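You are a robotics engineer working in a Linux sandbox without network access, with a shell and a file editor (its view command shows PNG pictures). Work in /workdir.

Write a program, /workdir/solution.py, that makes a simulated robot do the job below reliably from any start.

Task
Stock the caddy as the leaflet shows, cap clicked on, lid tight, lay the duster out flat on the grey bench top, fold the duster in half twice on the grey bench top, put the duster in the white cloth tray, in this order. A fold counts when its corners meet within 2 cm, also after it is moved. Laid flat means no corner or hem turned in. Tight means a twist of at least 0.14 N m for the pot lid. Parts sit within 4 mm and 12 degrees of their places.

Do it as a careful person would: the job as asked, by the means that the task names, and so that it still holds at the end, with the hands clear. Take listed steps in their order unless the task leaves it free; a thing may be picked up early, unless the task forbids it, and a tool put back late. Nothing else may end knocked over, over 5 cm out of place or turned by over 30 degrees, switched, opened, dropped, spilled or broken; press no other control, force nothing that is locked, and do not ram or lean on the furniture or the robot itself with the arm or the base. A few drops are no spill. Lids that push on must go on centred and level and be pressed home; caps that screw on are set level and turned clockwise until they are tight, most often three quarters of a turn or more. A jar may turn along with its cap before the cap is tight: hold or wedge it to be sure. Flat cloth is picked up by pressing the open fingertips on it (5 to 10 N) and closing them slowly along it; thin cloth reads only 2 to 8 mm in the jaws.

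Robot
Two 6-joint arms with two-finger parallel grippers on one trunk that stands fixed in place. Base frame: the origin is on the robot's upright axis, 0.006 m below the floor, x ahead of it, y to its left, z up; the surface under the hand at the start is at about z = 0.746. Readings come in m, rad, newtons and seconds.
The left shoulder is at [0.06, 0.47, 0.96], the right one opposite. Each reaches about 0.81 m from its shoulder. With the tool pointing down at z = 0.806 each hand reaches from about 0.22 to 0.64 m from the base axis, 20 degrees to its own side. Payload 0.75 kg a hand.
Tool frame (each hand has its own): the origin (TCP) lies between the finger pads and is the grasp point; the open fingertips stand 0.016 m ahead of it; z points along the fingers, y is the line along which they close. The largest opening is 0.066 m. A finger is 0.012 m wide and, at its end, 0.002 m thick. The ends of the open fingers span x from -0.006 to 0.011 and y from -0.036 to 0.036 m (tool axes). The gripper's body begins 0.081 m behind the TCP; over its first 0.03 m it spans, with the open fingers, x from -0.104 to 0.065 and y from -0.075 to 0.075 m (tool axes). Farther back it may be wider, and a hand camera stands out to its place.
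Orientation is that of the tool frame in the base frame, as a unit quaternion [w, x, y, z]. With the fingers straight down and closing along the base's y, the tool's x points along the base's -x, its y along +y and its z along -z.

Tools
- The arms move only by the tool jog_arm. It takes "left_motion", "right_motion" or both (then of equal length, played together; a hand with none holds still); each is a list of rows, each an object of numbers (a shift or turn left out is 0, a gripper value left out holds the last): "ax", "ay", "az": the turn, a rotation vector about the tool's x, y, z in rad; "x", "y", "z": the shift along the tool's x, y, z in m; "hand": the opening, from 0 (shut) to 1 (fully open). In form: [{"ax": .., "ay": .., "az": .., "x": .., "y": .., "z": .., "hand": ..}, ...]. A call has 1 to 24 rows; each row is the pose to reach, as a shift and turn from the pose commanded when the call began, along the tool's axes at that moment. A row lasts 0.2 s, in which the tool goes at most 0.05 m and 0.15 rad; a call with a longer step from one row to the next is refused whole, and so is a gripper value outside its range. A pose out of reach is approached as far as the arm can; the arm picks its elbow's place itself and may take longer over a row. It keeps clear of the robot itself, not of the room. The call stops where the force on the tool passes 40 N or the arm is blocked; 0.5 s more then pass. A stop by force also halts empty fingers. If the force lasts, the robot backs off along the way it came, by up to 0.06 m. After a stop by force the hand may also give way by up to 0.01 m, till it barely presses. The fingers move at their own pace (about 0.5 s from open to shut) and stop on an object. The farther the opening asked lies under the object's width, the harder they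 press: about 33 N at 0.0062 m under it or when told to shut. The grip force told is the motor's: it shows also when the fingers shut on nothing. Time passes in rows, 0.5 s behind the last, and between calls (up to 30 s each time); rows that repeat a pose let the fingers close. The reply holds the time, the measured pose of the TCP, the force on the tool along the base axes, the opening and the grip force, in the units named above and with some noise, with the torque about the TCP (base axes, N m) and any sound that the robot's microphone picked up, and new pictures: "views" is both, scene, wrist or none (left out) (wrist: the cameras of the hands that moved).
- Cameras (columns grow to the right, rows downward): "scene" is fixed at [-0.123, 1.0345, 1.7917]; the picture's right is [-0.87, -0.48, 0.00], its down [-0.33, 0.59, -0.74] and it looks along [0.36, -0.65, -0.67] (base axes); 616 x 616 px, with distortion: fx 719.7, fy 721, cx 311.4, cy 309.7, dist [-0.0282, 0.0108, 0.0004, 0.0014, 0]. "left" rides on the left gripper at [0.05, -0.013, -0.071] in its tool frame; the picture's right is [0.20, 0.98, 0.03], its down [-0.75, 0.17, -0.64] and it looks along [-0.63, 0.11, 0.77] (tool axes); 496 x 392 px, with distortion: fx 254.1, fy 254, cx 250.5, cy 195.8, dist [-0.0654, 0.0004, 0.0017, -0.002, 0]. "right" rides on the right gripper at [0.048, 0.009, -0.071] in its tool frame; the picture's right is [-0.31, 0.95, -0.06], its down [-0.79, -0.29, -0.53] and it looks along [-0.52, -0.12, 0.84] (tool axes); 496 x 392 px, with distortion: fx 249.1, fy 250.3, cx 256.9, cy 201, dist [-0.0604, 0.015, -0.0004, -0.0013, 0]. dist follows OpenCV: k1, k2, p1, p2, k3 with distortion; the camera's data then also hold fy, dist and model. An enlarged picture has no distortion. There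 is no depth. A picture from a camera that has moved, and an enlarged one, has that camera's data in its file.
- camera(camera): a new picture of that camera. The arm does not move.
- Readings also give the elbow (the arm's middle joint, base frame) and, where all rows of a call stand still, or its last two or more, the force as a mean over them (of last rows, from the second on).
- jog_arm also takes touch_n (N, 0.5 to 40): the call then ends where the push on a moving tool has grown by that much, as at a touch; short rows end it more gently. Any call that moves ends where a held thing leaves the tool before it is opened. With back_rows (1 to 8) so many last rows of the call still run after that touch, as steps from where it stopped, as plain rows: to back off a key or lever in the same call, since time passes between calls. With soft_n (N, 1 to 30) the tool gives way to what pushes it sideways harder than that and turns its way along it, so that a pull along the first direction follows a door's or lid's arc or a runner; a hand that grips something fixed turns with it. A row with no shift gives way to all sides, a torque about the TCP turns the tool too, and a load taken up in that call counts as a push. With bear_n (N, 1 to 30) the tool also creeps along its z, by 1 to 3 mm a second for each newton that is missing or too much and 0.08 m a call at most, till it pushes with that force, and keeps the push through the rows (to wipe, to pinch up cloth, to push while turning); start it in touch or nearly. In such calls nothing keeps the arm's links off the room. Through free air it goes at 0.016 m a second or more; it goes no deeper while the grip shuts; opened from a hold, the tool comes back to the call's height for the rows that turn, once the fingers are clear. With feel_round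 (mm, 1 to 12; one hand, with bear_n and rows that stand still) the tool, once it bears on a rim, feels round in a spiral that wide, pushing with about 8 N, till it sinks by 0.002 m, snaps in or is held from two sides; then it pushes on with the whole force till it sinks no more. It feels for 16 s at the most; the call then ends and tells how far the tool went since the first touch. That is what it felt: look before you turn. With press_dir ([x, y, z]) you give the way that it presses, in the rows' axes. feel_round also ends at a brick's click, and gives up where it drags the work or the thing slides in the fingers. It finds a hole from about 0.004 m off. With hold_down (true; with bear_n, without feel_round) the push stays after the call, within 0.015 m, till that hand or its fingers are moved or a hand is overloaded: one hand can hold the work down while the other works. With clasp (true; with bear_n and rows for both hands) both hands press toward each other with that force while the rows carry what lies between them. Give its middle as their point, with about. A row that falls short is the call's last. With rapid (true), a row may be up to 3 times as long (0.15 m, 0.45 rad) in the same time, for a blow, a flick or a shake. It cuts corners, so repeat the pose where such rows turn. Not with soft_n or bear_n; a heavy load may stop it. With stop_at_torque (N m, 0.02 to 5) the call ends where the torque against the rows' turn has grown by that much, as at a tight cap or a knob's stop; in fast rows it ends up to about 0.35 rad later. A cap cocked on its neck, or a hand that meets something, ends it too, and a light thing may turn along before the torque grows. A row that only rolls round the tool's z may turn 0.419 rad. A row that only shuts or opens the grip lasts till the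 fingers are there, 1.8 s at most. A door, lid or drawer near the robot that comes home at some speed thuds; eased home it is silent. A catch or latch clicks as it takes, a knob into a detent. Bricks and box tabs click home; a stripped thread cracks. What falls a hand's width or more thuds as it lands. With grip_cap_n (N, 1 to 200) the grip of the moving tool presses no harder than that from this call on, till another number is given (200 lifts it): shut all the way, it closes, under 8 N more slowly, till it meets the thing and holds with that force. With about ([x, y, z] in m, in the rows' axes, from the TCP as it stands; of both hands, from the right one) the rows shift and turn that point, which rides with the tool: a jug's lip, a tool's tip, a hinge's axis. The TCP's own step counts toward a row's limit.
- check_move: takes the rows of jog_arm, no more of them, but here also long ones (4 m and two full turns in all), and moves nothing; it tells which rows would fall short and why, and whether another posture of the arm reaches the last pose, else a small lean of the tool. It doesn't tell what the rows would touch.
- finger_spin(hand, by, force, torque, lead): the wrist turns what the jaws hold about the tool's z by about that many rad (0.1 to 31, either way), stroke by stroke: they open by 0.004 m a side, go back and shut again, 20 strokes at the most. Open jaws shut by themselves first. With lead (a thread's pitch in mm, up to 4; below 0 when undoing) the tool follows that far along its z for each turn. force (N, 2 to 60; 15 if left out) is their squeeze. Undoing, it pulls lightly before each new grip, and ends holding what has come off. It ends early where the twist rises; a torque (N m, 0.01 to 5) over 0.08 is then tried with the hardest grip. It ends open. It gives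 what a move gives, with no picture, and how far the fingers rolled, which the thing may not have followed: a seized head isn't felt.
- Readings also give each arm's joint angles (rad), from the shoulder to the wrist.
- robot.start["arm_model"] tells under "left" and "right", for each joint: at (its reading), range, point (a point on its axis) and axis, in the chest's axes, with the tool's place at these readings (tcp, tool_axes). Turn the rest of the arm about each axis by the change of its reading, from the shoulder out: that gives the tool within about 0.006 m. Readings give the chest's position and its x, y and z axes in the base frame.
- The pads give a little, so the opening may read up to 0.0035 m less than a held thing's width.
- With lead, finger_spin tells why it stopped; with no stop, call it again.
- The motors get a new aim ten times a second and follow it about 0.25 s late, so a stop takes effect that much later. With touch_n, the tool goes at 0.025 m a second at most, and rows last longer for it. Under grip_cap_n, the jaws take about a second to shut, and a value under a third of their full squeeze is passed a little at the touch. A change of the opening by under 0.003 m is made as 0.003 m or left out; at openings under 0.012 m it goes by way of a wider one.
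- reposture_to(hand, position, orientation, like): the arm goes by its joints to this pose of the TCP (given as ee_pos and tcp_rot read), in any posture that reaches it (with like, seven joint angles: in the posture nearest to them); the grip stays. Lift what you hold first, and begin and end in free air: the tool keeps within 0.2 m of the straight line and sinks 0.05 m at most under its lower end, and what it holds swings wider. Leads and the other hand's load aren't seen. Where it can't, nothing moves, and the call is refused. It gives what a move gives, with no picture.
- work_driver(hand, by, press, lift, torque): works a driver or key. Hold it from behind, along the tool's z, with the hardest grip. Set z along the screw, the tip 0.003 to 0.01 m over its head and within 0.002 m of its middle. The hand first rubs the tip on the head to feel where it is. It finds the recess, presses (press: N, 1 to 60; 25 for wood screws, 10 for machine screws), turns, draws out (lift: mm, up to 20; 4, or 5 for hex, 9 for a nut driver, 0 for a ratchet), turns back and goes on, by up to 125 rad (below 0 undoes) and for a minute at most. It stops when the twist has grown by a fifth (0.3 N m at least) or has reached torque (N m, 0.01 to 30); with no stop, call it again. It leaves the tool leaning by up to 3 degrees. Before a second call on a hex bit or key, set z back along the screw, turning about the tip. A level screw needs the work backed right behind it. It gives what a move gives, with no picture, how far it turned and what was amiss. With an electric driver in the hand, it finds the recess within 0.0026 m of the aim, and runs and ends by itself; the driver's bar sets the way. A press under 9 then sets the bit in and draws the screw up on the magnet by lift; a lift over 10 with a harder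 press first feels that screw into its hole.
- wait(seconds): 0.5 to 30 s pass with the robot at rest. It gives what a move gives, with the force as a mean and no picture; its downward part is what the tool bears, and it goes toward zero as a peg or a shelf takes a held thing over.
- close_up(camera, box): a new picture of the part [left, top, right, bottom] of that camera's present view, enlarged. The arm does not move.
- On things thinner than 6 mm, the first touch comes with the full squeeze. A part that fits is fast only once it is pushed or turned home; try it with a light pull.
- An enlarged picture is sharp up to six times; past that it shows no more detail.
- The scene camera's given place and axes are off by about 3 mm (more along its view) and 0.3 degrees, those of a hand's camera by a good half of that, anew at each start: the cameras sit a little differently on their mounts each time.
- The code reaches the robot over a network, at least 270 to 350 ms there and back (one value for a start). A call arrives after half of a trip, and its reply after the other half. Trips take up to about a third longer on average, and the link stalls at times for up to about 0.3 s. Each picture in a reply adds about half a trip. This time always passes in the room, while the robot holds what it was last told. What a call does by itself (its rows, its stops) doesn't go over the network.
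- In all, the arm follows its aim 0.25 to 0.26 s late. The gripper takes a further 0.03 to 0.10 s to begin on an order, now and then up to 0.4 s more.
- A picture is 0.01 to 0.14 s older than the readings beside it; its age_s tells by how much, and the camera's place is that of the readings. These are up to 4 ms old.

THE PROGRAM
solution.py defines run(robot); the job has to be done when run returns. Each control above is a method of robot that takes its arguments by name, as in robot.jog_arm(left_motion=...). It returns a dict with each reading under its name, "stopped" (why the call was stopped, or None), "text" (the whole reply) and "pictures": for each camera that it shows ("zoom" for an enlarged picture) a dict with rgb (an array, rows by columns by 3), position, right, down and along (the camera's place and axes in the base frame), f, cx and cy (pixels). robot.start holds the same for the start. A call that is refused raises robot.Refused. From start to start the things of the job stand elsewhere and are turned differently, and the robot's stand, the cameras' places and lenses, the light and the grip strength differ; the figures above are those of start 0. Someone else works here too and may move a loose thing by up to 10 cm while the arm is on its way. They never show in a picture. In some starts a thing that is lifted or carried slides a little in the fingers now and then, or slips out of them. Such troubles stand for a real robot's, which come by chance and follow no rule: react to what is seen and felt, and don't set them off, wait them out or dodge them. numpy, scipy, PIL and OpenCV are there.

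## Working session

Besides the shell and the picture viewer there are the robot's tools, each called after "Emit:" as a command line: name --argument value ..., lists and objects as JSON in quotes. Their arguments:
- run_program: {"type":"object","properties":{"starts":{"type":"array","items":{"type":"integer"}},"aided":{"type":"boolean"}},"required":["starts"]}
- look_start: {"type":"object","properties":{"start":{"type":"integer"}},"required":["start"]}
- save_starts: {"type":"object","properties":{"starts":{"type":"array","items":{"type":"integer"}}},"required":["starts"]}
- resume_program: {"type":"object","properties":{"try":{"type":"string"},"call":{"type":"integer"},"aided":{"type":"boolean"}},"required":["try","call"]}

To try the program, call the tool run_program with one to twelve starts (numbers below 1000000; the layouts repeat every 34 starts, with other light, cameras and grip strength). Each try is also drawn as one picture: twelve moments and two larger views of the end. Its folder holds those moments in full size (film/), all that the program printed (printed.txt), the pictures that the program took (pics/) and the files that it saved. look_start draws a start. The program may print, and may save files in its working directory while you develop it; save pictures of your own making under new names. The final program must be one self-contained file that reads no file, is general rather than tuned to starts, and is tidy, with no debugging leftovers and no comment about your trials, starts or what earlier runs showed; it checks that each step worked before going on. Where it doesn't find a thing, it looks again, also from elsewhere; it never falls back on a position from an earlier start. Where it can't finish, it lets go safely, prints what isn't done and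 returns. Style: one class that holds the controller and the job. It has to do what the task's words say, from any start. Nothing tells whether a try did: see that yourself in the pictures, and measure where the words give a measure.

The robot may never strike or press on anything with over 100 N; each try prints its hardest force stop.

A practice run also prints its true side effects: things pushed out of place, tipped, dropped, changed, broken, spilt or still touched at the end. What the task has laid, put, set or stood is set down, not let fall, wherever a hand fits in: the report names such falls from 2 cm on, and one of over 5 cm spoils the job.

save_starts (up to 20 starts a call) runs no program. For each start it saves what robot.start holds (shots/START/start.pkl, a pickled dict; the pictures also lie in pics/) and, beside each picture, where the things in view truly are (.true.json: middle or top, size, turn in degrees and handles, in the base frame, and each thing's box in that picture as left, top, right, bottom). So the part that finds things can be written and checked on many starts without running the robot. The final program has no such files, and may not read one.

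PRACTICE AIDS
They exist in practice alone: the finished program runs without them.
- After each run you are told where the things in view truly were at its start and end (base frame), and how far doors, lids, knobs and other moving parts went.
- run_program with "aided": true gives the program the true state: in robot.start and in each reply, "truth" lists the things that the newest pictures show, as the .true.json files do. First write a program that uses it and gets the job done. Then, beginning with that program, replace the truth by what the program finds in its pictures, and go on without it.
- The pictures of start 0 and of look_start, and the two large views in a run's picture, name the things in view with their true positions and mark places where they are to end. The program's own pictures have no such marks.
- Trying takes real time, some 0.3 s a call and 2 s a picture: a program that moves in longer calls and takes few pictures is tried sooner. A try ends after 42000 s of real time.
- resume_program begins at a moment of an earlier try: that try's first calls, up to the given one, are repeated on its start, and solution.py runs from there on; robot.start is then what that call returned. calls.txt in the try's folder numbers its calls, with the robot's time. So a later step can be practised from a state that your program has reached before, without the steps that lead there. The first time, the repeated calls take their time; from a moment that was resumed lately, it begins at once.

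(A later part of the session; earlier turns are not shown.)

```bash
cd /workdir && cat src/60_stock.py | sed -n 300,540p
```

```text
            for goal in self.waysides(name, self.place[name][:3, 3], hand):
                option = self.best_carry(hand, name, goal, (), possible)
                if option:
                    self.note('far grip', name, carry(inverse(option[1]), TIPS) * 1000)  #D
                    self.pick(hand, name, option[1])
                    return self.put_aside(hand)
        spot = self.place[name][:3, 3]
        hand = self.nearer_hand(spot)
        if self.hover(hand, spot, 0.25):
            self.sight(hand, name)
        self.drag(name, 0.05 * unit(flat(SHOULDER[hand] - spot)))

    # ------------------------------------------------------------ stocking

    def track_caddy(self, view):
        """Correct the caddy's place by a hand's close view, or failing that by the scene camera."""
        for view in itertools.chain([view], map(self.look, ["scene"], [self.caddy_corners(margin=0.04)])):
            for reach, angle in [(0.005, 0.0), (0.014, 0.0), (0.014, -0.15), (0.014, -0.3)]:
                guess = hinge(about_z(angle), self.seat("pot")[:3, 3]) @ self.place["caddy"]
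                frame, shares, _ = fit_pose([view], caddy_outline, guess, np.array([0, 0, 5, 1, 1, 0]) * reach,
                                            np.geomspace(reach, 0.001, 6))
                self.note('track', shares, self.caddy_fits(view, frame, shares[0], 8 * reach), (frame - self.place["caddy"])[:3, 3] * 1000, self.miss("caddy", frame))  #D
                if self.caddy_fits(view, frame, shares[0], 8 * reach):
                    return self.move_caddy(frame)
            self.draw(view, caddy_outline, frame, 'track')  #D
        self.lost["caddy"] = self.place["caddy"][:3, 3]
        raise RuntimeError("the caddy is not where it was")

    def check_load(self, hand):
        """Measure how a part sits in the hand, and where the caddy under it stands; gives whether the part showed well."""
        name = self.held[hand][0]
        points = np.vstack([self.extent(name, self.load_pose(hand), 0.008),
                            carry(self.seat(name, CADDY_SIZE[2]), box_corners((0.06, 0.06, 0)))])
        views = [self.look(hand, points), self.look("scene", points)]
        guess, pivot = self.load_pose(hand), GRIP_AT[name] * UP
        self.track_caddy(views[0])
        spread = np.array([0.015, 0.05, 0.05 * (name in BARS), 0.002, 0.001, 0.003])
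        score, frame = self.fit_load(views, name, guess, pivot)
        self.note('load', name, 'polish', score, (frame - guess)[:3, 3] * 1000)  #D
        frame, found, _ = fit_pose(views, outline_of(name, True), frame, spread / 2, (0.0012, 0.0007), pivot)
        self.note('   fit', found, (frame - guess)[:3, 3] * 1000, np.degrees(turn_vector((inverse(guess) @ frame)[:3, :3])), self.miss(name, frame))  #D
        for view in views: self.draw(view, [outline_of(name), caddy_outline], [frame, self.place["caddy"]], 'held_' + name)  #D
        self.held[hand] = (name, inverse(self.tool(hand)) @ frame)
        return score > 0.27 or name not in BARS

    def upright(self, hand, name):
        """The tool pose near the present one that has the load upright at its seat."""
        frame = self.load_pose(hand)
        return pose(swing(frame[:3, 2], UP) @ frame[:3, :3], self.seat(name)[:3, 3]) @ inverse(self.held[hand][1])

    def foot_height(self, hand):
        return self.load_pose(hand)[2, 3] - self.level

    def enter(self, hand, name, aside):
        """Lower a part past the rim, stirring it if it stands on that; gives whether it went in."""
        _, home, rim, _ = SEATS[name]
        tool = shifted(self.upright(hand, name), aside + (rim - home) * UP)
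        for gap in (0.008, 0.0035):
            if gap > 0.005 or self.foot_height(hand) > rim + gap + 0.001:
                self.approach(hand, tool, (gap,))
        self.note('over', (self.load_pose(hand) - self.seat(name, rim))[:3, 3] * 1000, self.q[hand])  #D
        self.slide(hand, shifted(tool, -0.004 * UP), 0.003, touching=True)
        for radius in (0.0025, 0.0035, 0.0045, 0.006, 0.0):
            self.note('down', (self.load_pose(hand) - self.seat(name, rim))[:3, 3] * 1000, self.force(hand))  #D
            if self.foot_height(hand) < rim - 0.0025:
                return True
            if radius:
                self.stir(hand, radius)
        return False

    def sink(self, hand, name):
        """Lower a part that has entered; gives whether it got home without leaning over."""
        _, home, rim, _ = SEATS[name]
        urge, stalls = 0.0, 0
        while stalls < 4:
            before = self.foot_height(hand)
            goal = max(before - (0.005 if before > rim - 0.006 else 0.009), home - 0.002)
            self.slide(hand, shifted(self.upright(hand, name), (goal - home - urge) * UP), 0.005, touching=True)
            self.note('sink', (self.load_pose(hand) - self.seat(name))[:3, 3] * 1000, self.force(hand))  #D
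            height = self.foot_height(hand)
            if length(flat((self.load_pose(hand) - self.seat(name))[:3, 3])) > 0.003 + 0.25 * (rim - height):
                return False
            if height < home + 0.002 or name == "cap":
                break
            urge = np.clip(urge + 0.6 * (height - goal), 0.0, 0.005)
            if height > before - 0.002:
                stalls += 1
                self.stir(hand, 0.003)
        if stalls and name in BARS and self.foot_height(hand) < home + 0.004:
            self.check_load(hand)
            return self.load_pose(hand)[2, 2] > np.cos(0.12) and length((self.load_pose(hand) - self.seat(name))[:3, 3]) < 0.014
        return name == "cap" or self.foot_height(hand) < home + 0.004

    def fit_in(self, hand):
        """Bring the held part home in the caddy."""
        name = self.held[hand][0]
        hole, home, rim, clear = SEATS[name]
        placing = self.best_placing(hand, self.held[hand], self.seat(name), ("caddy", hole))
        if not placing:
            return self.put_aside(hand)
        self.travel(hand, self.posture(hand, shifted(placing[1], (clear - home + 0.03) * UP)))
        self.clicked = False
        for attempt in range(7):
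            load = self.held[hand]
            for gap in (0.018 if name == "cap" else 0.012, 0.075):
                self.held[hand] = load
                self.slide(hand, shifted(self.upright(hand, name), (rim - home + gap) * UP), 0.012)
                if self.check_load(hand):
                    break
            if self.load_pose(hand)[2, 2] < np.cos(0.15):
                return self.slide(hand, shifted(self.tool(hand), 0.025 * UP))
            if self.enter(hand, name, 0.002 * (attempt > 1) * heading(attempt * 2.4)) and self.sink(hand, name):
                break
            self.slide(hand, shifted(self.tool(hand), (rim + 0.005 - self.foot_height(hand)) * UP), 0.008, touching=True)
        else:
            raise RuntimeError(f"the {name} doesn't go in")
        if name == "cap":
            for force in (10, 18, 24, 28):
                self.push(hand, force)
                if self.clicked:
                    break
            if not self.clicked and self.foot_height(hand) > home - 0.001:
                self.note('NO SNAP', (self.load_pose(hand) - self.seat(name))[:3, 3] * 1000)  #D
                raise RuntimeError("the cap doesn't click on")
        self.place[name] = self.load_pose(hand)
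        self.seated.append(name)
        self.let_go(hand)

    def caddy_views(self):
        """Ever new views of the caddy and what stands in it."""
        points = np.vstack([self.caddy_corners(margin=0.01), self.caddy_corners() + 0.09 * UP])
        self.park(points)
        yield self.look("scene", points)
        for yaw in (-0.5, 0.5):
            if self.hover(self.stocker, points.mean(0), 0.3, yaw):
                yield self.look(self.stocker, points)

    def check_seat(self, name):
        """Look whether a part that the hand has let go of sits in its place."""
        def outline(eye):
            return [(points[shown], directions[shown], colour) for points, directions, colour in outline_of(name, True)(eye)
                    for shown in [points[:, 2] > CADDY_SIZE[2] + 0.002 - SEATS[name][1]] if shown.any()]

        for view in self.caddy_views():
            self.track_caddy(view)
            score, frame = polish([view], outline, self.seat(name), [0.02, 0.02, 0.4 * (name in BARS), 0.001, 0.001, 0.002], 0 * UP)
            self.note('seat', name, score, (frame - self.seat(name))[:3, 3] * 1000, np.degrees(np.arccos(frame[2, 2])), self.miss(name, self.seat(name)))  #D
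            self.draw(view, outline, frame, 'seat_' + name)  #D
            if score > {"rod": 0.47, "stone": 0.4, "oil": 0.35}.get(name, 0.25):
                return
        self.seated.remove(name)
        self.lost[name] = self.lost["caddy"] = self.place.pop(name)[:3, 3]
        raise RuntimeError(f"the {name} didn't stay in its place")

    def lid_stroke(self, hand):
        """Tool poses that turn the lid clockwise, as far and as upright as there is room for."""
        frame, options = self.seat("lid"), []
        way = bearing(frame[:3, 3] - SHOULDER[hand])
        for lean in (0.0, 0.15, 0.3, 0.45, 0.6, 0.75, 0.9):
            runs, last = [[]], None
            for yaw in np.arange(2.6, -2.6, -0.1):
                tool = pose(about_z(way + yaw), frame[:3, 3]) @ inverse(grip_of(0.006, lean))
                q = self.posture(hand, tool)
                if last is not None and np.abs(q - last).max() > 0.35:
                    runs.append([])
                if self.ease(hand, tool, 0.058, ("lid", "pot"), None, (0.025, 0.055), 0.002) is None or q[1] > JOINT_HIGH[1] - 0.03:
                    runs.append([])
                else:
                    runs[-1].append(tool)
                last = q
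            stroke = max(runs, key=len)
            bend = min((self.posture(hand, tool)[2] for tool in stroke[len(stroke) // 2:][:1]), default=0.0)
            options.append((min(len(stroke), 16) + 9 * (len(stroke) > 4) - 10 * lean - 8 * max(0.0, 0.85 - bend), stroke))
        stroke = max(options, key=lambda option: option[0])[1]
        if len(stroke) < 4:
            raise RuntimeError("there is no room to turn the lid")
        return stroke[max(0, len(stroke) // 2 - 10):][:20]

    def wedged(self, hand, tools, tilts):
        """Postures that tilt the pot, held by its lid, in its hole."""
        pivot = self.seat("pot", 0.018)[:3, 3]
        return [self.posture(hand, shifted(hinge(turn(unit(flat(tool[:3, 0])) * tilt), pivot) @ tool, 0.0176 * abs(tilt) * UP))
                for tool, tilt in zip(tools, np.broadcast_to(tilts, len(tools)))]

    def twist(self, hand, stroke, force, tilt=0.0):
        """Turn the lid by one stroke; gives the twist that is felt at its end.

        The pot is kept from turning along by pressing it down, or more firmly by
        tilting it so that it wedges in its hole.
        """
        def aims(tools, parts):
            path = self.wedged(hand, tools, tilt * np.array(parts))
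            return {hand: self.lead(hand, path) + [self.strain(hand, q, force * part) for q, part in zip(path, parts)]}

        self.approach(hand, stroke[0], (0.016, 0.005, 0.0))
        self.set_jaws(hand, 0.0)
        if not self.holds(hand, "lid"):
            raise RuntimeError("the jaws missed the lid")
        self.play(aims(stroke[:1] * 4, (0.25, 0.5, 0.75, 1.0)))
        stopped = self.play(aims(stroke, [1.0] * len(stroke)), stop_at_torque=0.24)["stopped"] or ""
        felt = 0.24 if "torque" in stopped else self.now[hand + "_moment"][2]
        self.note('twist', force, tilt, felt, self.force(hand), self.now[hand + '_moment'], self.width(hand), self.now[hand + '_grasp_force'])  #D
        end = np.argmax([tool[:3, 1] @ self.tool(hand)[:3, 1] for tool in stroke])
        self.play(aims([stroke[end]] * 3, (0.6, 0.2, 0.0)))
        self.set_jaws(hand, 0.058)
        raised = [shifted(tool, 0.05 * UP) for tool in stroke[end::-1]]
        self.follow({hand: self.straight_path(hand, stroke[end], raised[0]) + self.straight_path(hand, raised[0], raised[-1])})
        view = self.look(hand, self.extent("pot", margin=0.035))
        self.note('REL', [(self.true(n)['yaw'], self.true(n)['tilt'], self.true(n)['centre'][2]) for n in ('lid', 'pot', 'caddy') if self.true(n)])  #D
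        self.track_caddy(view)
        return felt

    def tighten_lid(self):
        """Run the lid down its thread, then turn it against the wedged pot till it resists."""
        hand, tilt, firm = self.stocker, 0.19, 0
        stroke = inverse(pose(np.eye(3), self.seat("lid")[:3, 3])) @ self.lid_stroke(hand)
        self.note('stroke', len(stroke), np.arccos(-stroke[0][2, 2]))  #D

        def here(tools):
            return [shifted(tool, self.seat("lid")[:3, 3]) for tool in tools]

        self.travel(hand, self.posture(hand, shifted(here(stroke)[0], 0.05 * UP)), 0.058)
        self.track_caddy(self.look(hand, self.extent("pot", margin=0.035)))
        while self.lid_turn < 9.0:
            self.twist(hand, here(stroke), 12.0 if self.lid_turn else 7.0)
            self.lid_turn += 0.1 * (len(stroke) - 1)
        ways = [(side, [between(stroke[i], stroke[i + 3], part) for part in np.linspace(0, 1, 10)])
                for side in (-1, 1) for i in range(len(stroke) - 3)]
        side, stroke = max(ways, key=lambda way: min(
            min(joint_room(q), 0.2) + 20 * min(self.clearance(hand, q, 0.046, ("lid", "pot")), 0.012) - 0.03 * way[0]
            for q in self.wedged(hand, here(way[1][::3]), 0.26 * way[0])))
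        self.slide(hand, shifted(here(stroke)[0], 0.05 * UP))
        for _ in range(14):
            before = self.place["caddy"]
            felt = self.twist(hand, here(stroke), 6.0, side * tilt)
            dragged = before[:3, 1] @ self.place["caddy"][:3, 0] < -0.07
            firm += int(felt > 0.21) + int(felt > 0.34) + int(dragged)
            if firm >= 2:
                return
            tilt = min(tilt + 0.02 * (felt <= 0.21 and not dragged), 0.32)
        raise RuntimeError("the lid doesn't get tight")
```

```bash
cd /workdir && export PYTHONPATH=$PYTHONPATH:.; cat tmp/seq.py tmp/gap.py tmp/f.sh tmp/n.sh; python tmp/seq.py '128_*' | cut -c1-400; python tmp/gap.py '128_*' | cut -c1-200; bash tmp/f.sh 128_start115 355 410 | cut -c1-220
```

```text
"""seq.py RUNGLOB: actions and true states"""
import sys,glob,re,numpy as np
for g in sys.argv[1:]:
  for r in sorted(glob.glob('runs/'+g)):
    out=[];act=''
    for l in open(r+'/notes.txt'):
        if ' LAY ' in l: act+=('S' if '0.354' in l else 'L')+('f' if 'True' in l else '')
        elif ' grips ' in l and l.strip().endswith('True'):
            v=[float(x) for x in re.findall(r'-?\d+\.\d*',l.split('grips')[1])[:4]];d=np.subtract(v[2:],v[:2]);act+='n' if d[1]<-abs(d[0]) else 'f' if d[1]>abs(d[0]) else 'l' if d[0]<0 else 'r'
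        elif 'SMOOTH' in l: act+='sm'
        elif 'PULL' in l: act+='p'
        elif 'SWIVEL' in l: act+='sw'
        elif 'BRUSH' in l: act+='br'
        elif 'FAILED fold' in l: act+='X'
        elif ' cloth area' in l and '[[' in l:
            o=float(re.search(r'\| \(([\d.]+)',l)[1]);c=np.array(eval(re.search(r'\[\[.*\]\]',l)[0]),float)
            s=np.linalg.norm(np.roll(c,-1,0)-c,axis=1);d=np.linalg.norm(c[:2]-c[2:],axis=1);n=[354,272]*2
            e=min((s-n).min(),(d-446.4).min())
            out.append(f"{act}>{l[1:].split()[0]}:{o*100:.0f}/{-e:.0f}"+('*' if e>-10 and o>.96 else ''));act=''
    print(r[5:],' '.join(out))
"""gap.py RUNGLOB: own corners relative to the lowest one in the cloth's frame: u = along long side (outward at the far end), v = outward across the open side"""
import sys,glob,re,numpy as np,itertools
rows={}
for g in sys.argv[1:]:
  for r in sorted(glob.glob('runs/'+g)):
    seq=[]
    for l in open(r+'/notes.txt'):
        if ' cloth area' in l and '[[' in l:
            c=np.array(eval(re.search(r'\[\[.*\]\]',l)[0]),float);o=float(re.search(r'\| \(([\d.]+)',l)[1]);n=l[1:].split()[0]
            s=re.search(r'sides \[(.*?)\] dent (\d+)',l);seq.append((n,o,c,' '.join(s[1].replace('.','').split())+' d'+s[2]))
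        if ' LAY ' in l: seq=[]
        if 'tow ' in l and 'towed' not in l: seq.append('tow')
    out=[];order=None;towed=False;last=None
    for e in seq:
        if e=='tow': towed=True;continue
        n,o,c,s=e;D=lambda a,b:np.linalg.norm(c[a]-c[b])
        if D(0,3)<60 and D(1,2)<60 and D(0,1)>300:
            lo=(0,1) if c[0,2]+c[1,2]<c[2,2]+c[3,2] else (3,2);hi=(3,2) if lo==(0,1) else (0,1)
            d=c[lo[1]]-c[lo[0]];k=int(d[0]>0) if abs(d[0])>abs(d[1]) else int(d[1]<0)
            order=[lo[k],hi[k],hi[1-k],lo[1-k]];u=c[order[0]]-c[order[3]];u=u[:2]/np.linalg.norm(u[:2]);R=np.array([u,[-u[1],u[0]]])
            f=np.r_[R@(c[order[1]]-c[order[0]])[:2],R@(c[order[2]]-c[order[3]])[:2]];tag='f1' if abs(u[0])<.7 else 'sw'
            out.append(f'{tag} {n} [{s}] far %d,%d near %d,%d'%tuple(f)+' max %d'%max(D(0,3),D(1,2)));rows.setdefault(tag,{})[r]=f;last=None
        elif order and max(D(a,b) for a,b in itertools.combinations(range(4),2))<70:
            p=c[order];m=max(D(a,b) for a,b in itertools.combinations(range(4),2))
            if last is None:
                f=((p[1:]-p[0])[:,:2]@R.T).ravel();rows.setdefault('f2',{})[r]=f
                out.append(f'f2 {n} [{s}] '+'%d,%d %d,%d %d,%d'%tuple(f)+f' z{p[:,2].astype(int)} max {m:.0f}');last=1
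            else: out[-1]+=f' {"T" if towed else ""}{m:.0f}'
    if out: print(r[5:],'\n     '.join(out))
for k,v in rows.items():
    v=np.array(list(v.values()));print(k,len(v),'mean',v.mean(0).round(1),'sd',v.std(0).round(1))
awk -v a=$2 -v b=$3 '/^\[/{n=substr($1,2)+0; if(n>=a&&n<=b)print}' /workdir/runs/$1/notes.txt | grep -v "MARK\|RESYNC" | sed 's/  */ /g' | cut -c1-${4:-190}; echo
#!/bin/bash
# usage: n.sh RUNGLOB 'regex' [width]
for d in /workdir/runs/$1; do echo "== $(basename $d)"; grep -E "$2" $d/notes.txt | sed -e "s/('vs truth', /(/" -e 's/  */ /g' | cut -c1-${3:-170}; done
128_start114 >539:27/286 p>548:44/245 p>557:57/232 nL>584:87/53 fLf>609:98/6* >707:51/268 sw>718:51/269 XX>740:50/271 >800:26/435 >806:26/435 >816:26/436 >829:26/436
128_start115 
128_start116 >407:24/286 p>416:49/240 p>425:52/238 p>434:55/242 nS>459:76/124 lSf>492:99/8* lL>528:98/54 nLf>561:97/58 nL>595:98/53 nLf>628:97/55
128_start117 >434:30/281 p>443:43/204 p>452:55/209 nL>479:92/76 nLf>503:100/6* >554:51/267 sw>564:51/267 >613:26/437 >619:26/437 >629:27/437 >642:27/440 >650:27/440
128_start118 >489:30/296 p>498:61/166 p>507:72/152 nS>539:75/143 nLf>564:97/28 fL>600:98/7* >651:50/258 sw>661:51/258 >738:25/441 >744:25/441 >753:26/440 >762:26/438 >775:26/433
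128_start119 >380:28/280 p>389:49/257 p>398:60/258 nS>432:92/61 fLf>467:98/11 >518:51/265 sw>528:51/268 XX>550:49/268 XX>572:48/268 XX>594:47/268 lL>625:48/229
128_start120 >482:29/267 p>492:53/191 p>501:56/183 nL>534:93/63 rSf>564:94/58 fS>592:99/10* rLf>617:99/3* >675:51/259 sw>685:52/260 >734:26/438 >740:26/438 >750:27/438 >763:26/439
128_start121 
128_start122 >412:25/298 p>421:39/244 p>430:56/250 nL>461:95/20 fLf>491:99/7* >557:51/271 sw>567:51/270 >617:25/437 >623:25/437 >632:26/439 >641:26/438 >654:25/441
128_start123 >407:27/292 p>416:47/276 p>425:55/276 nL>462:92/26 fLf>497:96/17 fL>528:98/15 nLf>561:97/16 nL>590:98/6* >640:51/268 sw>650:52/269 >688:49/269 >738:25/440 >744:25/440 >754:25/440 >767:26/437
128_start124 
128_start125 >432:27/267 p>441:36/260 p>450:49/274 nL>478:100/5* >538:51/266 sw>548:51/267 >597:26/437 >603:26/437 >613:27/436 >626:25/439 >634:25/439
128_start114 f1 707 [358 138 359 138 d4] far -1,-7 near 1,0 max 10
     sw 718 [357 139 357 138 d5] far -1,-6 near 0,0 max 10
     sw 740 [349 141 342 140 d7] far -1,-5 near 0,0 max 9
     f2 800 [174 140 175 145 d5] -2,-4 0,-12 0,-11 z[ 1  3  8 11] max 16 16 14 T14
128_start117 f1 554 [359 139 359 138 d5] far 0,-8 near 0,3 max 9
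     sw 564 [361 139 356 140 d6] far 0,-9 near 0,4 max 9
     f2 613 [179 146 181 144 d6] 0,-7 -10,-1 -6,-5 z[ 1  3  8 10] max 13 13 13 T13 T13
128_start118 f1 651 [363 141 356 138 d6] far -3,-1 near 0,-13 max 25
     sw 661 [362 141 359 138 d6] far -2,-2 near 0,-12 max 23
     f2 738 [179 143 179 149 d8] -2,0 4,3 9,0 z[ 1  2  1 14] max 16 16 15 14 T22
128_start120 f1 675 [358 138 361 139 d11] far 9,-11 near 9,4 max 15
     sw 685 [358 138 360 140 d10] far 7,-9 near 8,3 max 13
     f2 734 [177 141 183 146 d9] 7,-9 -1,-5 1,-6 z[ 1  3  8 17] max 17 17 16 T22
128_start122 f1 557 [362 139 358 141 d6] far 0,-4 near 0,0 max 4
     sw 567 [359 140 357 141 d7] far -1,-3 near 0,0 max 3
     f2 617 [176 150 172 151 d11] -2,-2 -6,-1 6,-9 z[1 2 7 3] max 16 16 16 18 T7
128_start123 f1 640 [362 137 357 140 d6] far -1,-1 near 0,-3 max 12
     sw 650 [360 139 355 140 d7] far 0,-1 near 0,-3 max 11
     sw 688 [345 141 350 138 d10] far 0,-2 near 0,1 max 7
     f2 738 [173 147 175 143 d8] 0,0 3,2 8,-7 z[1 3 6 8] max 13 13 11 T13
128_start125 f1 538 [361 139 360 139 d4] far -1,-9 near 2,3 max 10
     sw 548 [361 141 354 140 d6] far -1,-9 near 1,3 max 9
     f2 597 [181 146 180 145 d5] 0,-8 -7,-1 -6,-3 z[0 2 5 9] max 12 12 12 T17 T17
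f1 7 mean [-0.1 -6.4  2.2 -0.6] sd [3.8 3.6 3.1 5.7]
sw 7 mean [-0.2 -5.7  1.9 -0.2] sd [3.3 3.1 2.9 5.2]
f2 7 mean [-0.1 -4.5 -2.6 -2.5  1.7 -6.6] sd [3.4 3.6 5.6 5.  6.1 3.6]
[356 673.2] track [0.2] True [0.04 0.04 0. ] ('vs truth', [0.8, -0.7, 0.0], 61.0, 0)
[356 673.2] load stone polish 0.5042 [-0.02 -0.48 2.03]
[356 673.2] fit [0.89 0.51] [ 0.97 -0.77 1.96] [ 0.51 -2.04 2.81] ('vs truth', [-0.8, -1.1, 2.1], -29.0, 180)
[358 677.4] over [ 0.64 -0.31 2.25] [ 0.13 0.87 0.91 0.06 1.38 -0.34]
[359 679.2] down [-0.74 -0.26 -4.6 ] [ 2.7 -1.1 1.6]
[360 680.7] sink [-1.34 -0.14 13.14] [-0.8 0. 1.2]
[361 682.3] sink [-1.06 -0.44 5.02] [1.5 0.2 1.3]
[362 683.9] sink [-0.28 -0.51 2.49] [-1.5 0.2 6.8]
[363 685.6] sink [ 1.27 -0.81 2.34] [-1.4 0.4 10.7]
[365 690.2] sink [ 4.03 -2.06 1.91] [ 2.4 -0.4 14.4]
[367 690.2] track [0.21] True [ 0.03 0.1 -0. ] ('vs truth', [0.8, -0.6, -0.0], 61.0, 0)
[367 690.2] load stone polish 0.4224 [ 51.81 -27.13 16.9 ]
[367 690.2] fit [0.75 0.54] [ 51.85 -27.2 16.46] [ -1.23 -40.18 3.24] ('vs truth', [23.5, -13.5, 6.2], -31.0, 177)
[368 693.0] FAILED ('stone',) a way leads out of reach
[376 707.5] track [0.03] False [ 0.63 -1.98 -0. ] ('vs truth', [1.4, -2.6, -0.0], 61.0, 0)
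[376 707.5] track [0.04] False [ 1.14 -2.65 0. ] ('vs truth', [1.9, -3.3, 0.0], 61.0, 0)
[376 707.5] track [0.04] False [-8.72 0.57 -0. ] ('vs truth', [-7.9, 0.0, -0.0], 61.0, 0)
[376 707.5] track [0.04] False [-16.29 4.52 0. ] ('vs truth', [-15.5, 4.0, 0.0], 61.0, 0)
[377 707.5] track [0.58] True [-0.12 -0.24 0. ] ('vs truth', [0.7, -0.9, 0.0], 61.0, 0)
[377 707.5] load stone polish 0.4252 [ 1.76 -1.72 -1.03]
[377 707.5] fit [0.75 0.44] [ 2.31 -2.47 -0.83] [ 0.17 1.37 -1.24] ('vs truth', [-16.0, 9.9, -9.4], 143.0, 142)
[379 712.4] over [-0.95 -0.69 4.51] [0. 0.49 1.77 1.04 0.39 1.76]
[380 714.2] down [ 0.35 -0.77 -3.66] [0.5 0.1 1.3]
[381 715.7] sink [ 0.98 -1.07 14.71] [1. 0.7 1.6]
[382 717.3] sink [ 1.73 -1.21 6.49] [0.9 0.3 1.3]
[383 719.0] sink [ 1.4 0.53 -2.25] [ 1. -0.3 1.5]
[387 727.6] track [0.56] True [0.08 0.09 0. ] ('vs truth', [0.7, -0.8, 0.0], 61.0, 0)
[387 727.6] seat stone 0.2809 [ 1.75 -0.07 -2.62] 0.2107 ('vs truth', [-34.7, 20.5, 31.0], 151.0, 113)
[389 730.4] track [0.67] True [-0.07 -0.37 0. ] ('vs truth', [0.7, -1.1, 0.0], 61.0, 0)
[389 730.4] seat stone 0.3924 [ 2.01 -0.11 3.88] 1.8223 ('vs truth', [-34.8, 20.1, 31.0], 151.0, 113)
[391 733.6] track [0.67] True [0.49 0.51 0. ] ('vs truth', [1.2, -0.6, 0.0], 61.0, 0)
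[391 733.6] seat stone 0.3882 [-0.54 0.5 0.2 ] 0.441 ('vs truth', [-34.3, 20.6, 31.0], 151.0, 113)
[391 733.6] FAILED ('stone',) the stone didn't stay in its place
[397 740.1] search_caddy [0.56] True [0.54 0.35 0.73]
[398 740.1] search_caddy [0.13] False [0.49 0.29 0.74]
[399 740.1] search_caddy [0.11] False [0.52 0.27 0.73]
[400 740.1] search_caddy [0.06] False [0.48 0.25 0.73]
[405 750.2] bar stone 0.5706 ('vs truth', [35.2, 7.9, -9.9], 151.0, 113)
[405 750.2] rest 0.0 ('vs truth', [-0.3, -1.7, -0.0], -82.0, 0) 97.635
[409 761.6] dragged stone [-2.56 -1.12 -5.8 ] [ 1. -0.4 4.2] [0.13 1.1 0.76 0.07 1.09 0.02]
[410 761.6] SNAP drag [[436, 44, 1], [414, -63, 1], [566, -30, 1], [568, 78, 1]] [0.0, 0.0657] [16, 319]
```

```bash
cd /workdir && ls runs/128_start115/ | grep -E "fit_3(56|67|77|87|89)|fit_405"; cat tmp/show.py; python tmp/show.py 4 400 runs/128_start115/fit_3{56,67,77}_*held*.jpg runs/128_start115/fit_389*.jpg runs/128_start115/fit_405*.jpg
```

```text
fit_356_068_held_stone.jpg
fit_356_069_held_stone.jpg
fit_367_070_held_stone.jpg
fit_367_071_held_stone.jpg
fit_377_073_held_stone.jpg
fit_377_074_held_stone.jpg
fit_387_075_seat_stone.jpg
fit_389_076_seat_stone.jpg
"""show.py COLS W item... ; item = RUN:N (view of call N), RUN:fN (fit pictures of call N), or a file"""
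from dev.util import *
cols,w=int(sys.argv[1]),int(sys.argv[2]);ims=[];C={}
for a in sys.argv[3:]:
    if ':' not in a: L=[cv2.imread(a)]
    else:
        run,ns=a.split(':');L=[]
        for n in ns.split(','):
            if n[0]=='f': L+=[cv2.imread(f) for f in sorted(glob.glob(f'runs/{run}/fit_{int(n[1:]):03d}_*'))]
            else:
                V=C.setdefault(run,None) or views(run);C[run]=V;k=max(k for k in V if k<=int(n));L.append(bgr(load(V[k])['image']))
    for im in L:
        s=w/max(im.shape[:2]);im=cv2.resize(im,None,fx=s,fy=s,interpolation=cv2.INTER_AREA);cv2.putText(im,a[-22:],(3,12),0,.4,(255,255,255));ims.append(im)
H=max(i.shape[0] for i in ims);ims=[np.pad(i,((0,H-i.shape[0]),(0,w-i.shape[1]),(0,0))) for i in ims]
while len(ims)%cols: ims.append(ims[0]*0)
cv2.imwrite('tmp/o.png',np.vstack([np.hstack(ims[i:i+cols]) for i in range(0,len(ims),cols)]))[ WARN:0@0.307] global loadsave.cpp:275 findDecoder imread_('runs/128_start115/fit_405*.jpg'): can't open/read file: check file path/integrity
Traceback (most recent call last):
  File "/workdir/tmp/show.py", line 13, in <module>
    s=w/max(im.shape[:2]);im=cv2.resize(im,None,fx=s,fy=s,interpolation=cv2.INTER_AREA);cv2.putText(im,a[-22:],(3,12),0,.4,(255,255,255));ims.append(im)
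            ^^^^^^^^
AttributeError: 'NoneType' object has no attribute 'shape'
```

View /workdir/tmp/o.png

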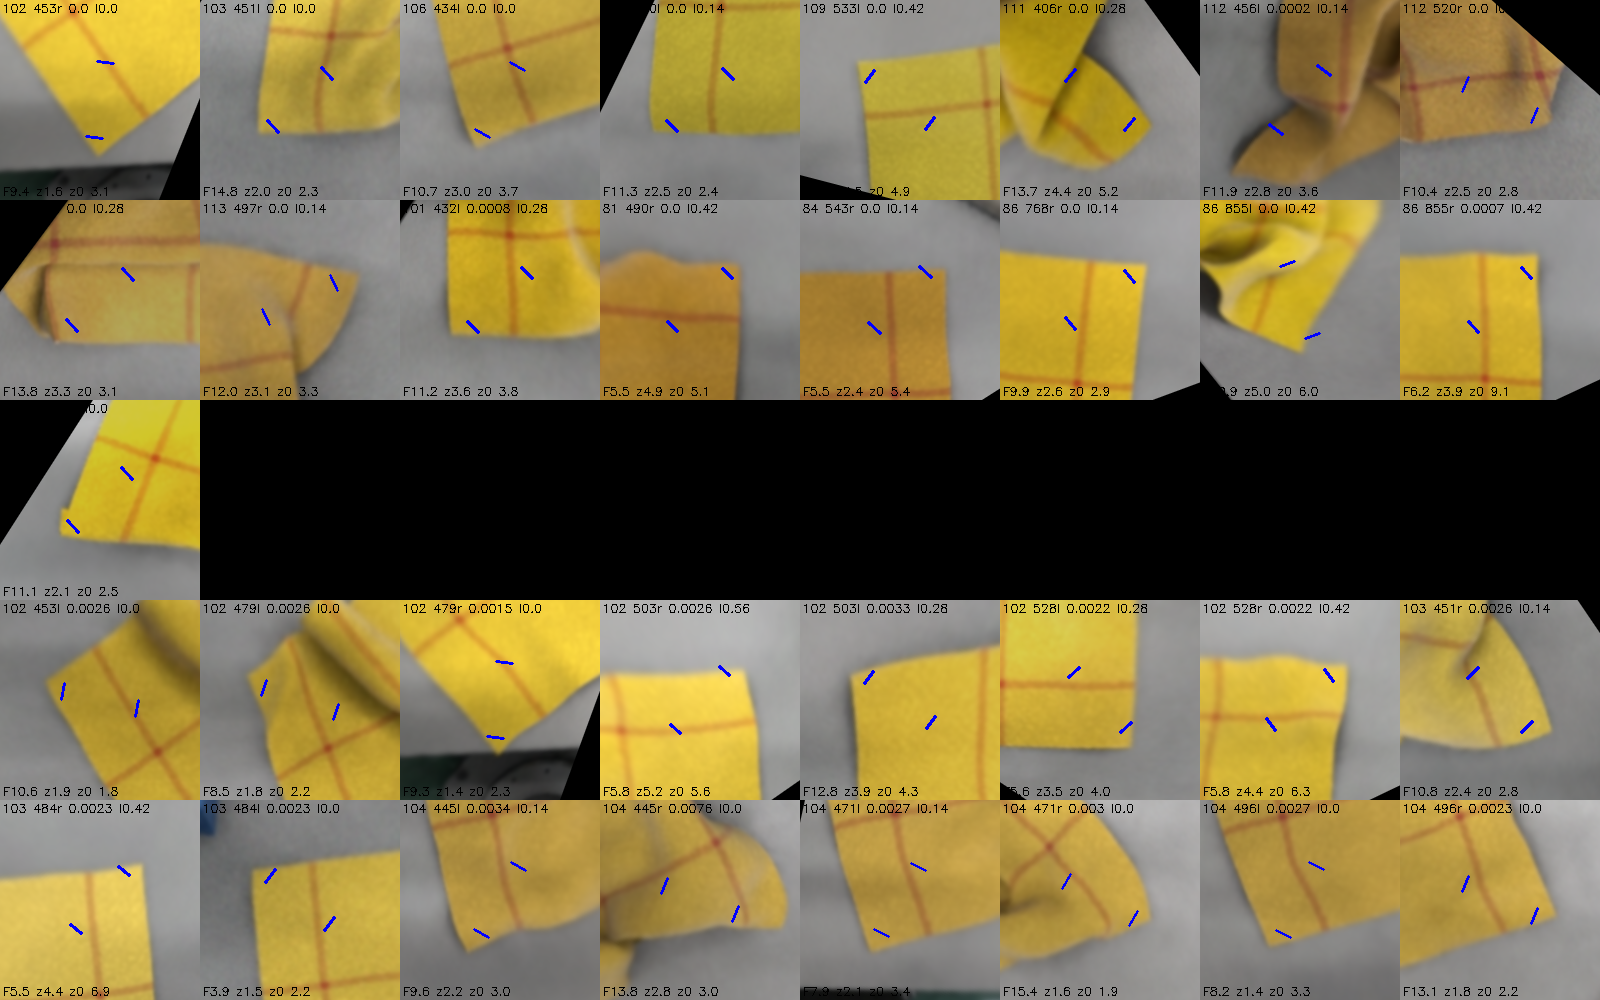

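```bash
cd /workdir && export PYTHONPATH=$PYTHONPATH:.; python tmp/show.py 4 350 runs/128_start115/fit_3{56,67,77}_*held*.jpg runs/128_start115/fit_38[79]*.jpg
```

```text
(no output)
```

View /workdir/tmp/o.png

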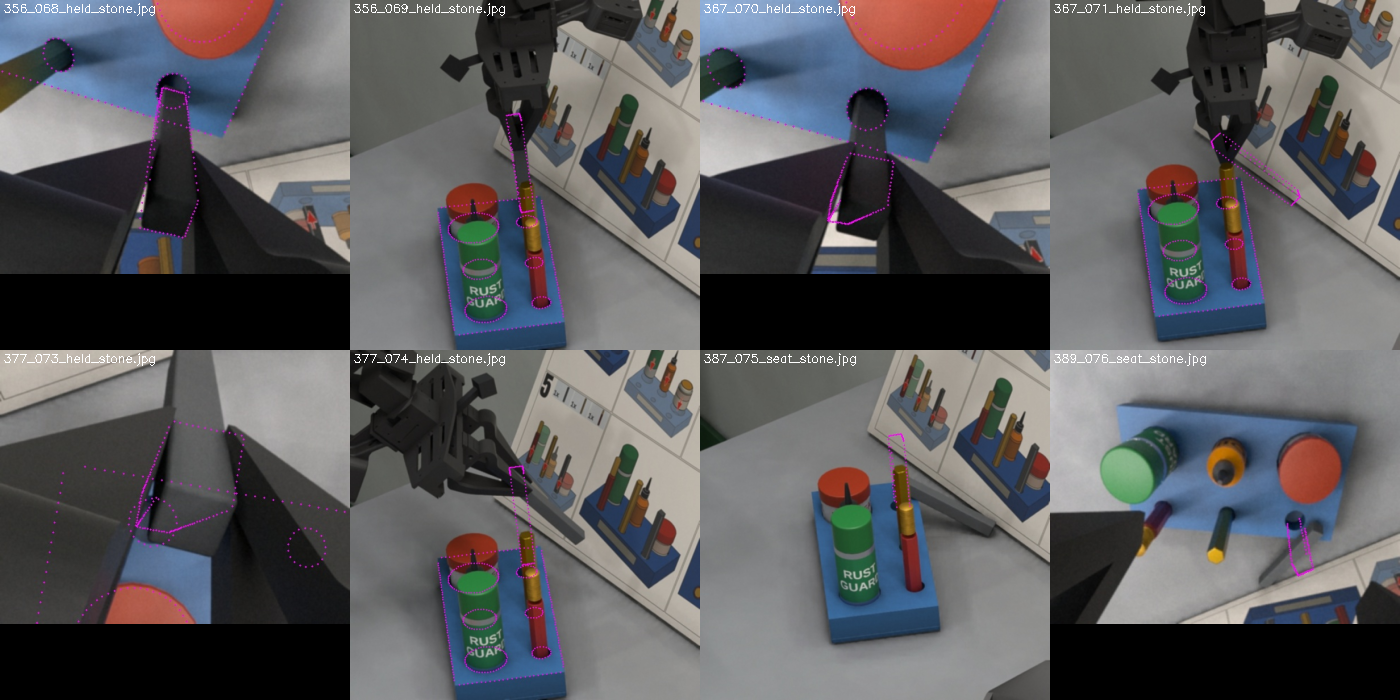

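```bash
cd /workdir && export PYTHONPATH=$PYTHONPATH:.; bash tmp/f.sh 128_start124 285 315 | cut -c1-200;  bash tmp/f.sh 128_start121 100 135 | cut -c1-200; python dev/show.py agreement polish fit_pose
```

```text
[285 552.2] pick brush [2.81 0.78 1.03] lean 0.2173 play 0.016 room 0.5476
[286 554.1] closed right brush 0.0129
[292 571.3] meet 0.6017 [-2.21 -0.08 -2.45] [ 0.18 -14.59 -0.67] ('vs truth', [-3.2, 1.3, 0.1], 101.0, 59)
[298 584.7] meet 0.6204 [ 0.76 -0.5 0.1 ] [-0.27 -0.67 -1.81] ('vs truth', [-2.8, 2.2, 0.7], 81.0, 46)
[302 593.0] closed left brush 0.0129
[306 606.5] >> jog_arm stopped in row 20 (left hand): the held thing left the tool; the commanded pose is now the measured one | 
[306 606.5] FAILED ('brush',) stopped in row 20 (left hand): the held thing left the tool; the commanded pose is now the measured one
[314 619.4] bar brush 0 False
[314 619.4] bar rod 0 False
[314 619.4] bar stone 0.4106 ('vs truth', [354.1, 460.9, 2.4], -144.0, 82)
[314 619.4] rest 0.0 ('vs truth', [-4.0, 0.2, 0.0], -144.0, 0) 36.0097
[314 619.4] FAILED ('brush',) the brush was not found

[101 176.3] sink [-0.14 -0.08 7.5 ] [ 2.4 -1.5 0.8]
[102 178.1] sink [ 0.03 -0.17 1.81] [-2.4 1.7 2.6]
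[106 186.0] track [0.76] True [-0.89 0.86 0. ] ('vs truth', [0.0, -0.4, 0.0], -71.0, 0)
[106 186.0] seat oil 0.6256 [ 1. -0.28 0.3 ] 0.6884 ('vs truth', [-1.6, 0.2, -1.0], 137.0, 0)
[106 186.0] far grip pot [ 0. 0. 31.]
[108 195.9] confirm pot left 1.0 1.0 [350.92 110.56 728.07] -0.0 ('vs truth', [0.2, -2.7, 0.0], -128.0, 0)
[110 198.2] confirm pot left 1.0 1.0 [350.77 110.32 728.07] 0.0 ('vs truth', [0.0, -2.9, 0.0], -128.0, 0)
[112 201.8] pick pot [0.06 0.26 0.19] lean 0.0 play 0.016 room 0.5043
[113 204.0] closed left pot 0.0425
[119 214.3] far grip pot [ 0. 0. 31.]
[121 220.2] confirm pot left 1.0 1.0 [401.78 100.38 728.07] 0.0 ('vs truth', [0.1, -2.5, 0.0], -121.0, 0)
[123 222.2] confirm pot left 1.0 1.0 [401.77 100.46 728.07] 0.0 ('vs truth', [0.1, -2.4, 0.0], -121.0, 0)
[125 226.1] pick pot [-0.18 -0.35 -0.13] lean 0.0 play 0.016 room 0.3894
[126 228.2] closed left pot 0.0425
[132 238.5] far grip pot [ 0. 0. 31.]
[134 244.5] confirm pot left 1.0 1.0 [399.29 101.6 728.07] 0.0 ('vs truth', [-0.4, -2.3, 0.0], -119.0, 0)

def agreement(view, outline, frames, gap):
    """For each of some like poses, how well an outline lies on edges with its colours inside."""
    eye, scores = carry(inverse(frames[0]), view["eye"]), [np.zeros((len(frames), 1))]
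    shown = [np.ones((len(frames), 1))]
    gap = max(gap, 1.2 * length(eye) / view["lens"][0, 0])
    for points, directions, colour in outline(eye):
        across = gap * unit(np.cross(eye - points, directions))
        inner, outer = (project(view, side @ frames[:, :3, :3].transpose(0, 2, 1) + frames[:, None, :3, 3])
                        for side in (points + across, points - across))
        score = contrast(sample(view["image"], inner), sample(view["image"], outer))
        if colour != "any":
            score *= sample(tint(view, colour), inner)
        if colour in HUES:
            score *= 1 - 0.7 * sample(tint(view, colour), outer)
        shown.append(in_picture(view, inner) & in_picture(view, outer))
        scores.append(score * shown[-1])
    return np.hstack(scores).mean(1) / max(np.hstack(shown)[0].mean(), 0.7)
def polish(views, outline, start, spread, pivot):
    """Search at random round a pose for the one that agrees best with some views: (score, pose)."""
    random, to_pivot = np.random.default_rng(0), pose(np.eye(3), pivot)
    middle, shape = np.zeros(6), np.eye(6)
    for gap in (0.003, 0.0025, 0.002, 0.0015, 0.0012, 0.001, 0.0008, 0.0007, 0.0007):
        draws = middle + np.vstack([np.zeros(6), random.normal(size=(200, 6)) @ np.linalg.cholesky(shape).T])
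        frames = start @ to_pivot @ np.array([nudge(draw * spread) for draw in draws]) @ inverse(to_pivot)
        scores = np.mean([agreement(view, outline, frames, gap) for view in views], 0)
        order = np.argsort(0.002 * (draws ** 2).sum(1) - scores)
        best = draws[order[:20]]
        middle, shape = best.mean(0), 0.15 * shape + 0.85 * np.cov(best.T)
    return scores[order[0]], frames[order[0]]
def fit_pose(views, outline, start, spread, reaches, pivot=(0.0, 0.0, 0.0), noise=0.001):
    """Fit a thing's pose to its edges in some views.

    spread tells how far the pose may be from start: three turns about the pivot
    and three shifts, in the thing's own axes.  Gives the pose, for each view the
    share of the outline that was found, and the information matrix.
    """
    six, spread = np.zeros(6), np.maximum(spread, 1e-6)
    to_pivot = pose(np.eye(3), pivot)
    frame, shares, information = start, [0.0] * len(views), np.eye(6)
    for reach in reaches:
        traces = []
        for index, view in enumerate(views):
            edges = outline(carry(inverse(frame), view["eye"]))
            if edges:
                traces.append((index, view, *trace_edges(view, frame, edges, reach)))
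        for _ in range(4):
            information, pull = np.diag(spread ** -2.0), -six / spread ** 2
            for index, view, local, planes, weight in traces:
                error = ((carry(frame, local) - view["eye"]) * planes).sum(1)
                pixel = length(frame[:3, 3] - view["eye"]) / view["lens"][0, 0]
                shares[index] = np.mean((weight > 0.3) & (np.abs(error) < 0.0005 + 0.7 * pixel))
                weight = weight / (1 + (error / (0.3 * reach + 0.3 * pixel)) ** 2) ** 2 / noise ** 2
                normals = planes @ frame[:3, :3]
                rates = np.hstack([np.cross(local - pivot, normals), normals])
                information += rates.T @ (rates * weight[:, None])
                pull -= rates.T @ (weight * error)
            six = six + np.linalg.solve(information, pull)
            frame = start @ to_pivot @ nudge(six) @ inverse(to_pivot)
    return frame, np.array(shares), information
```

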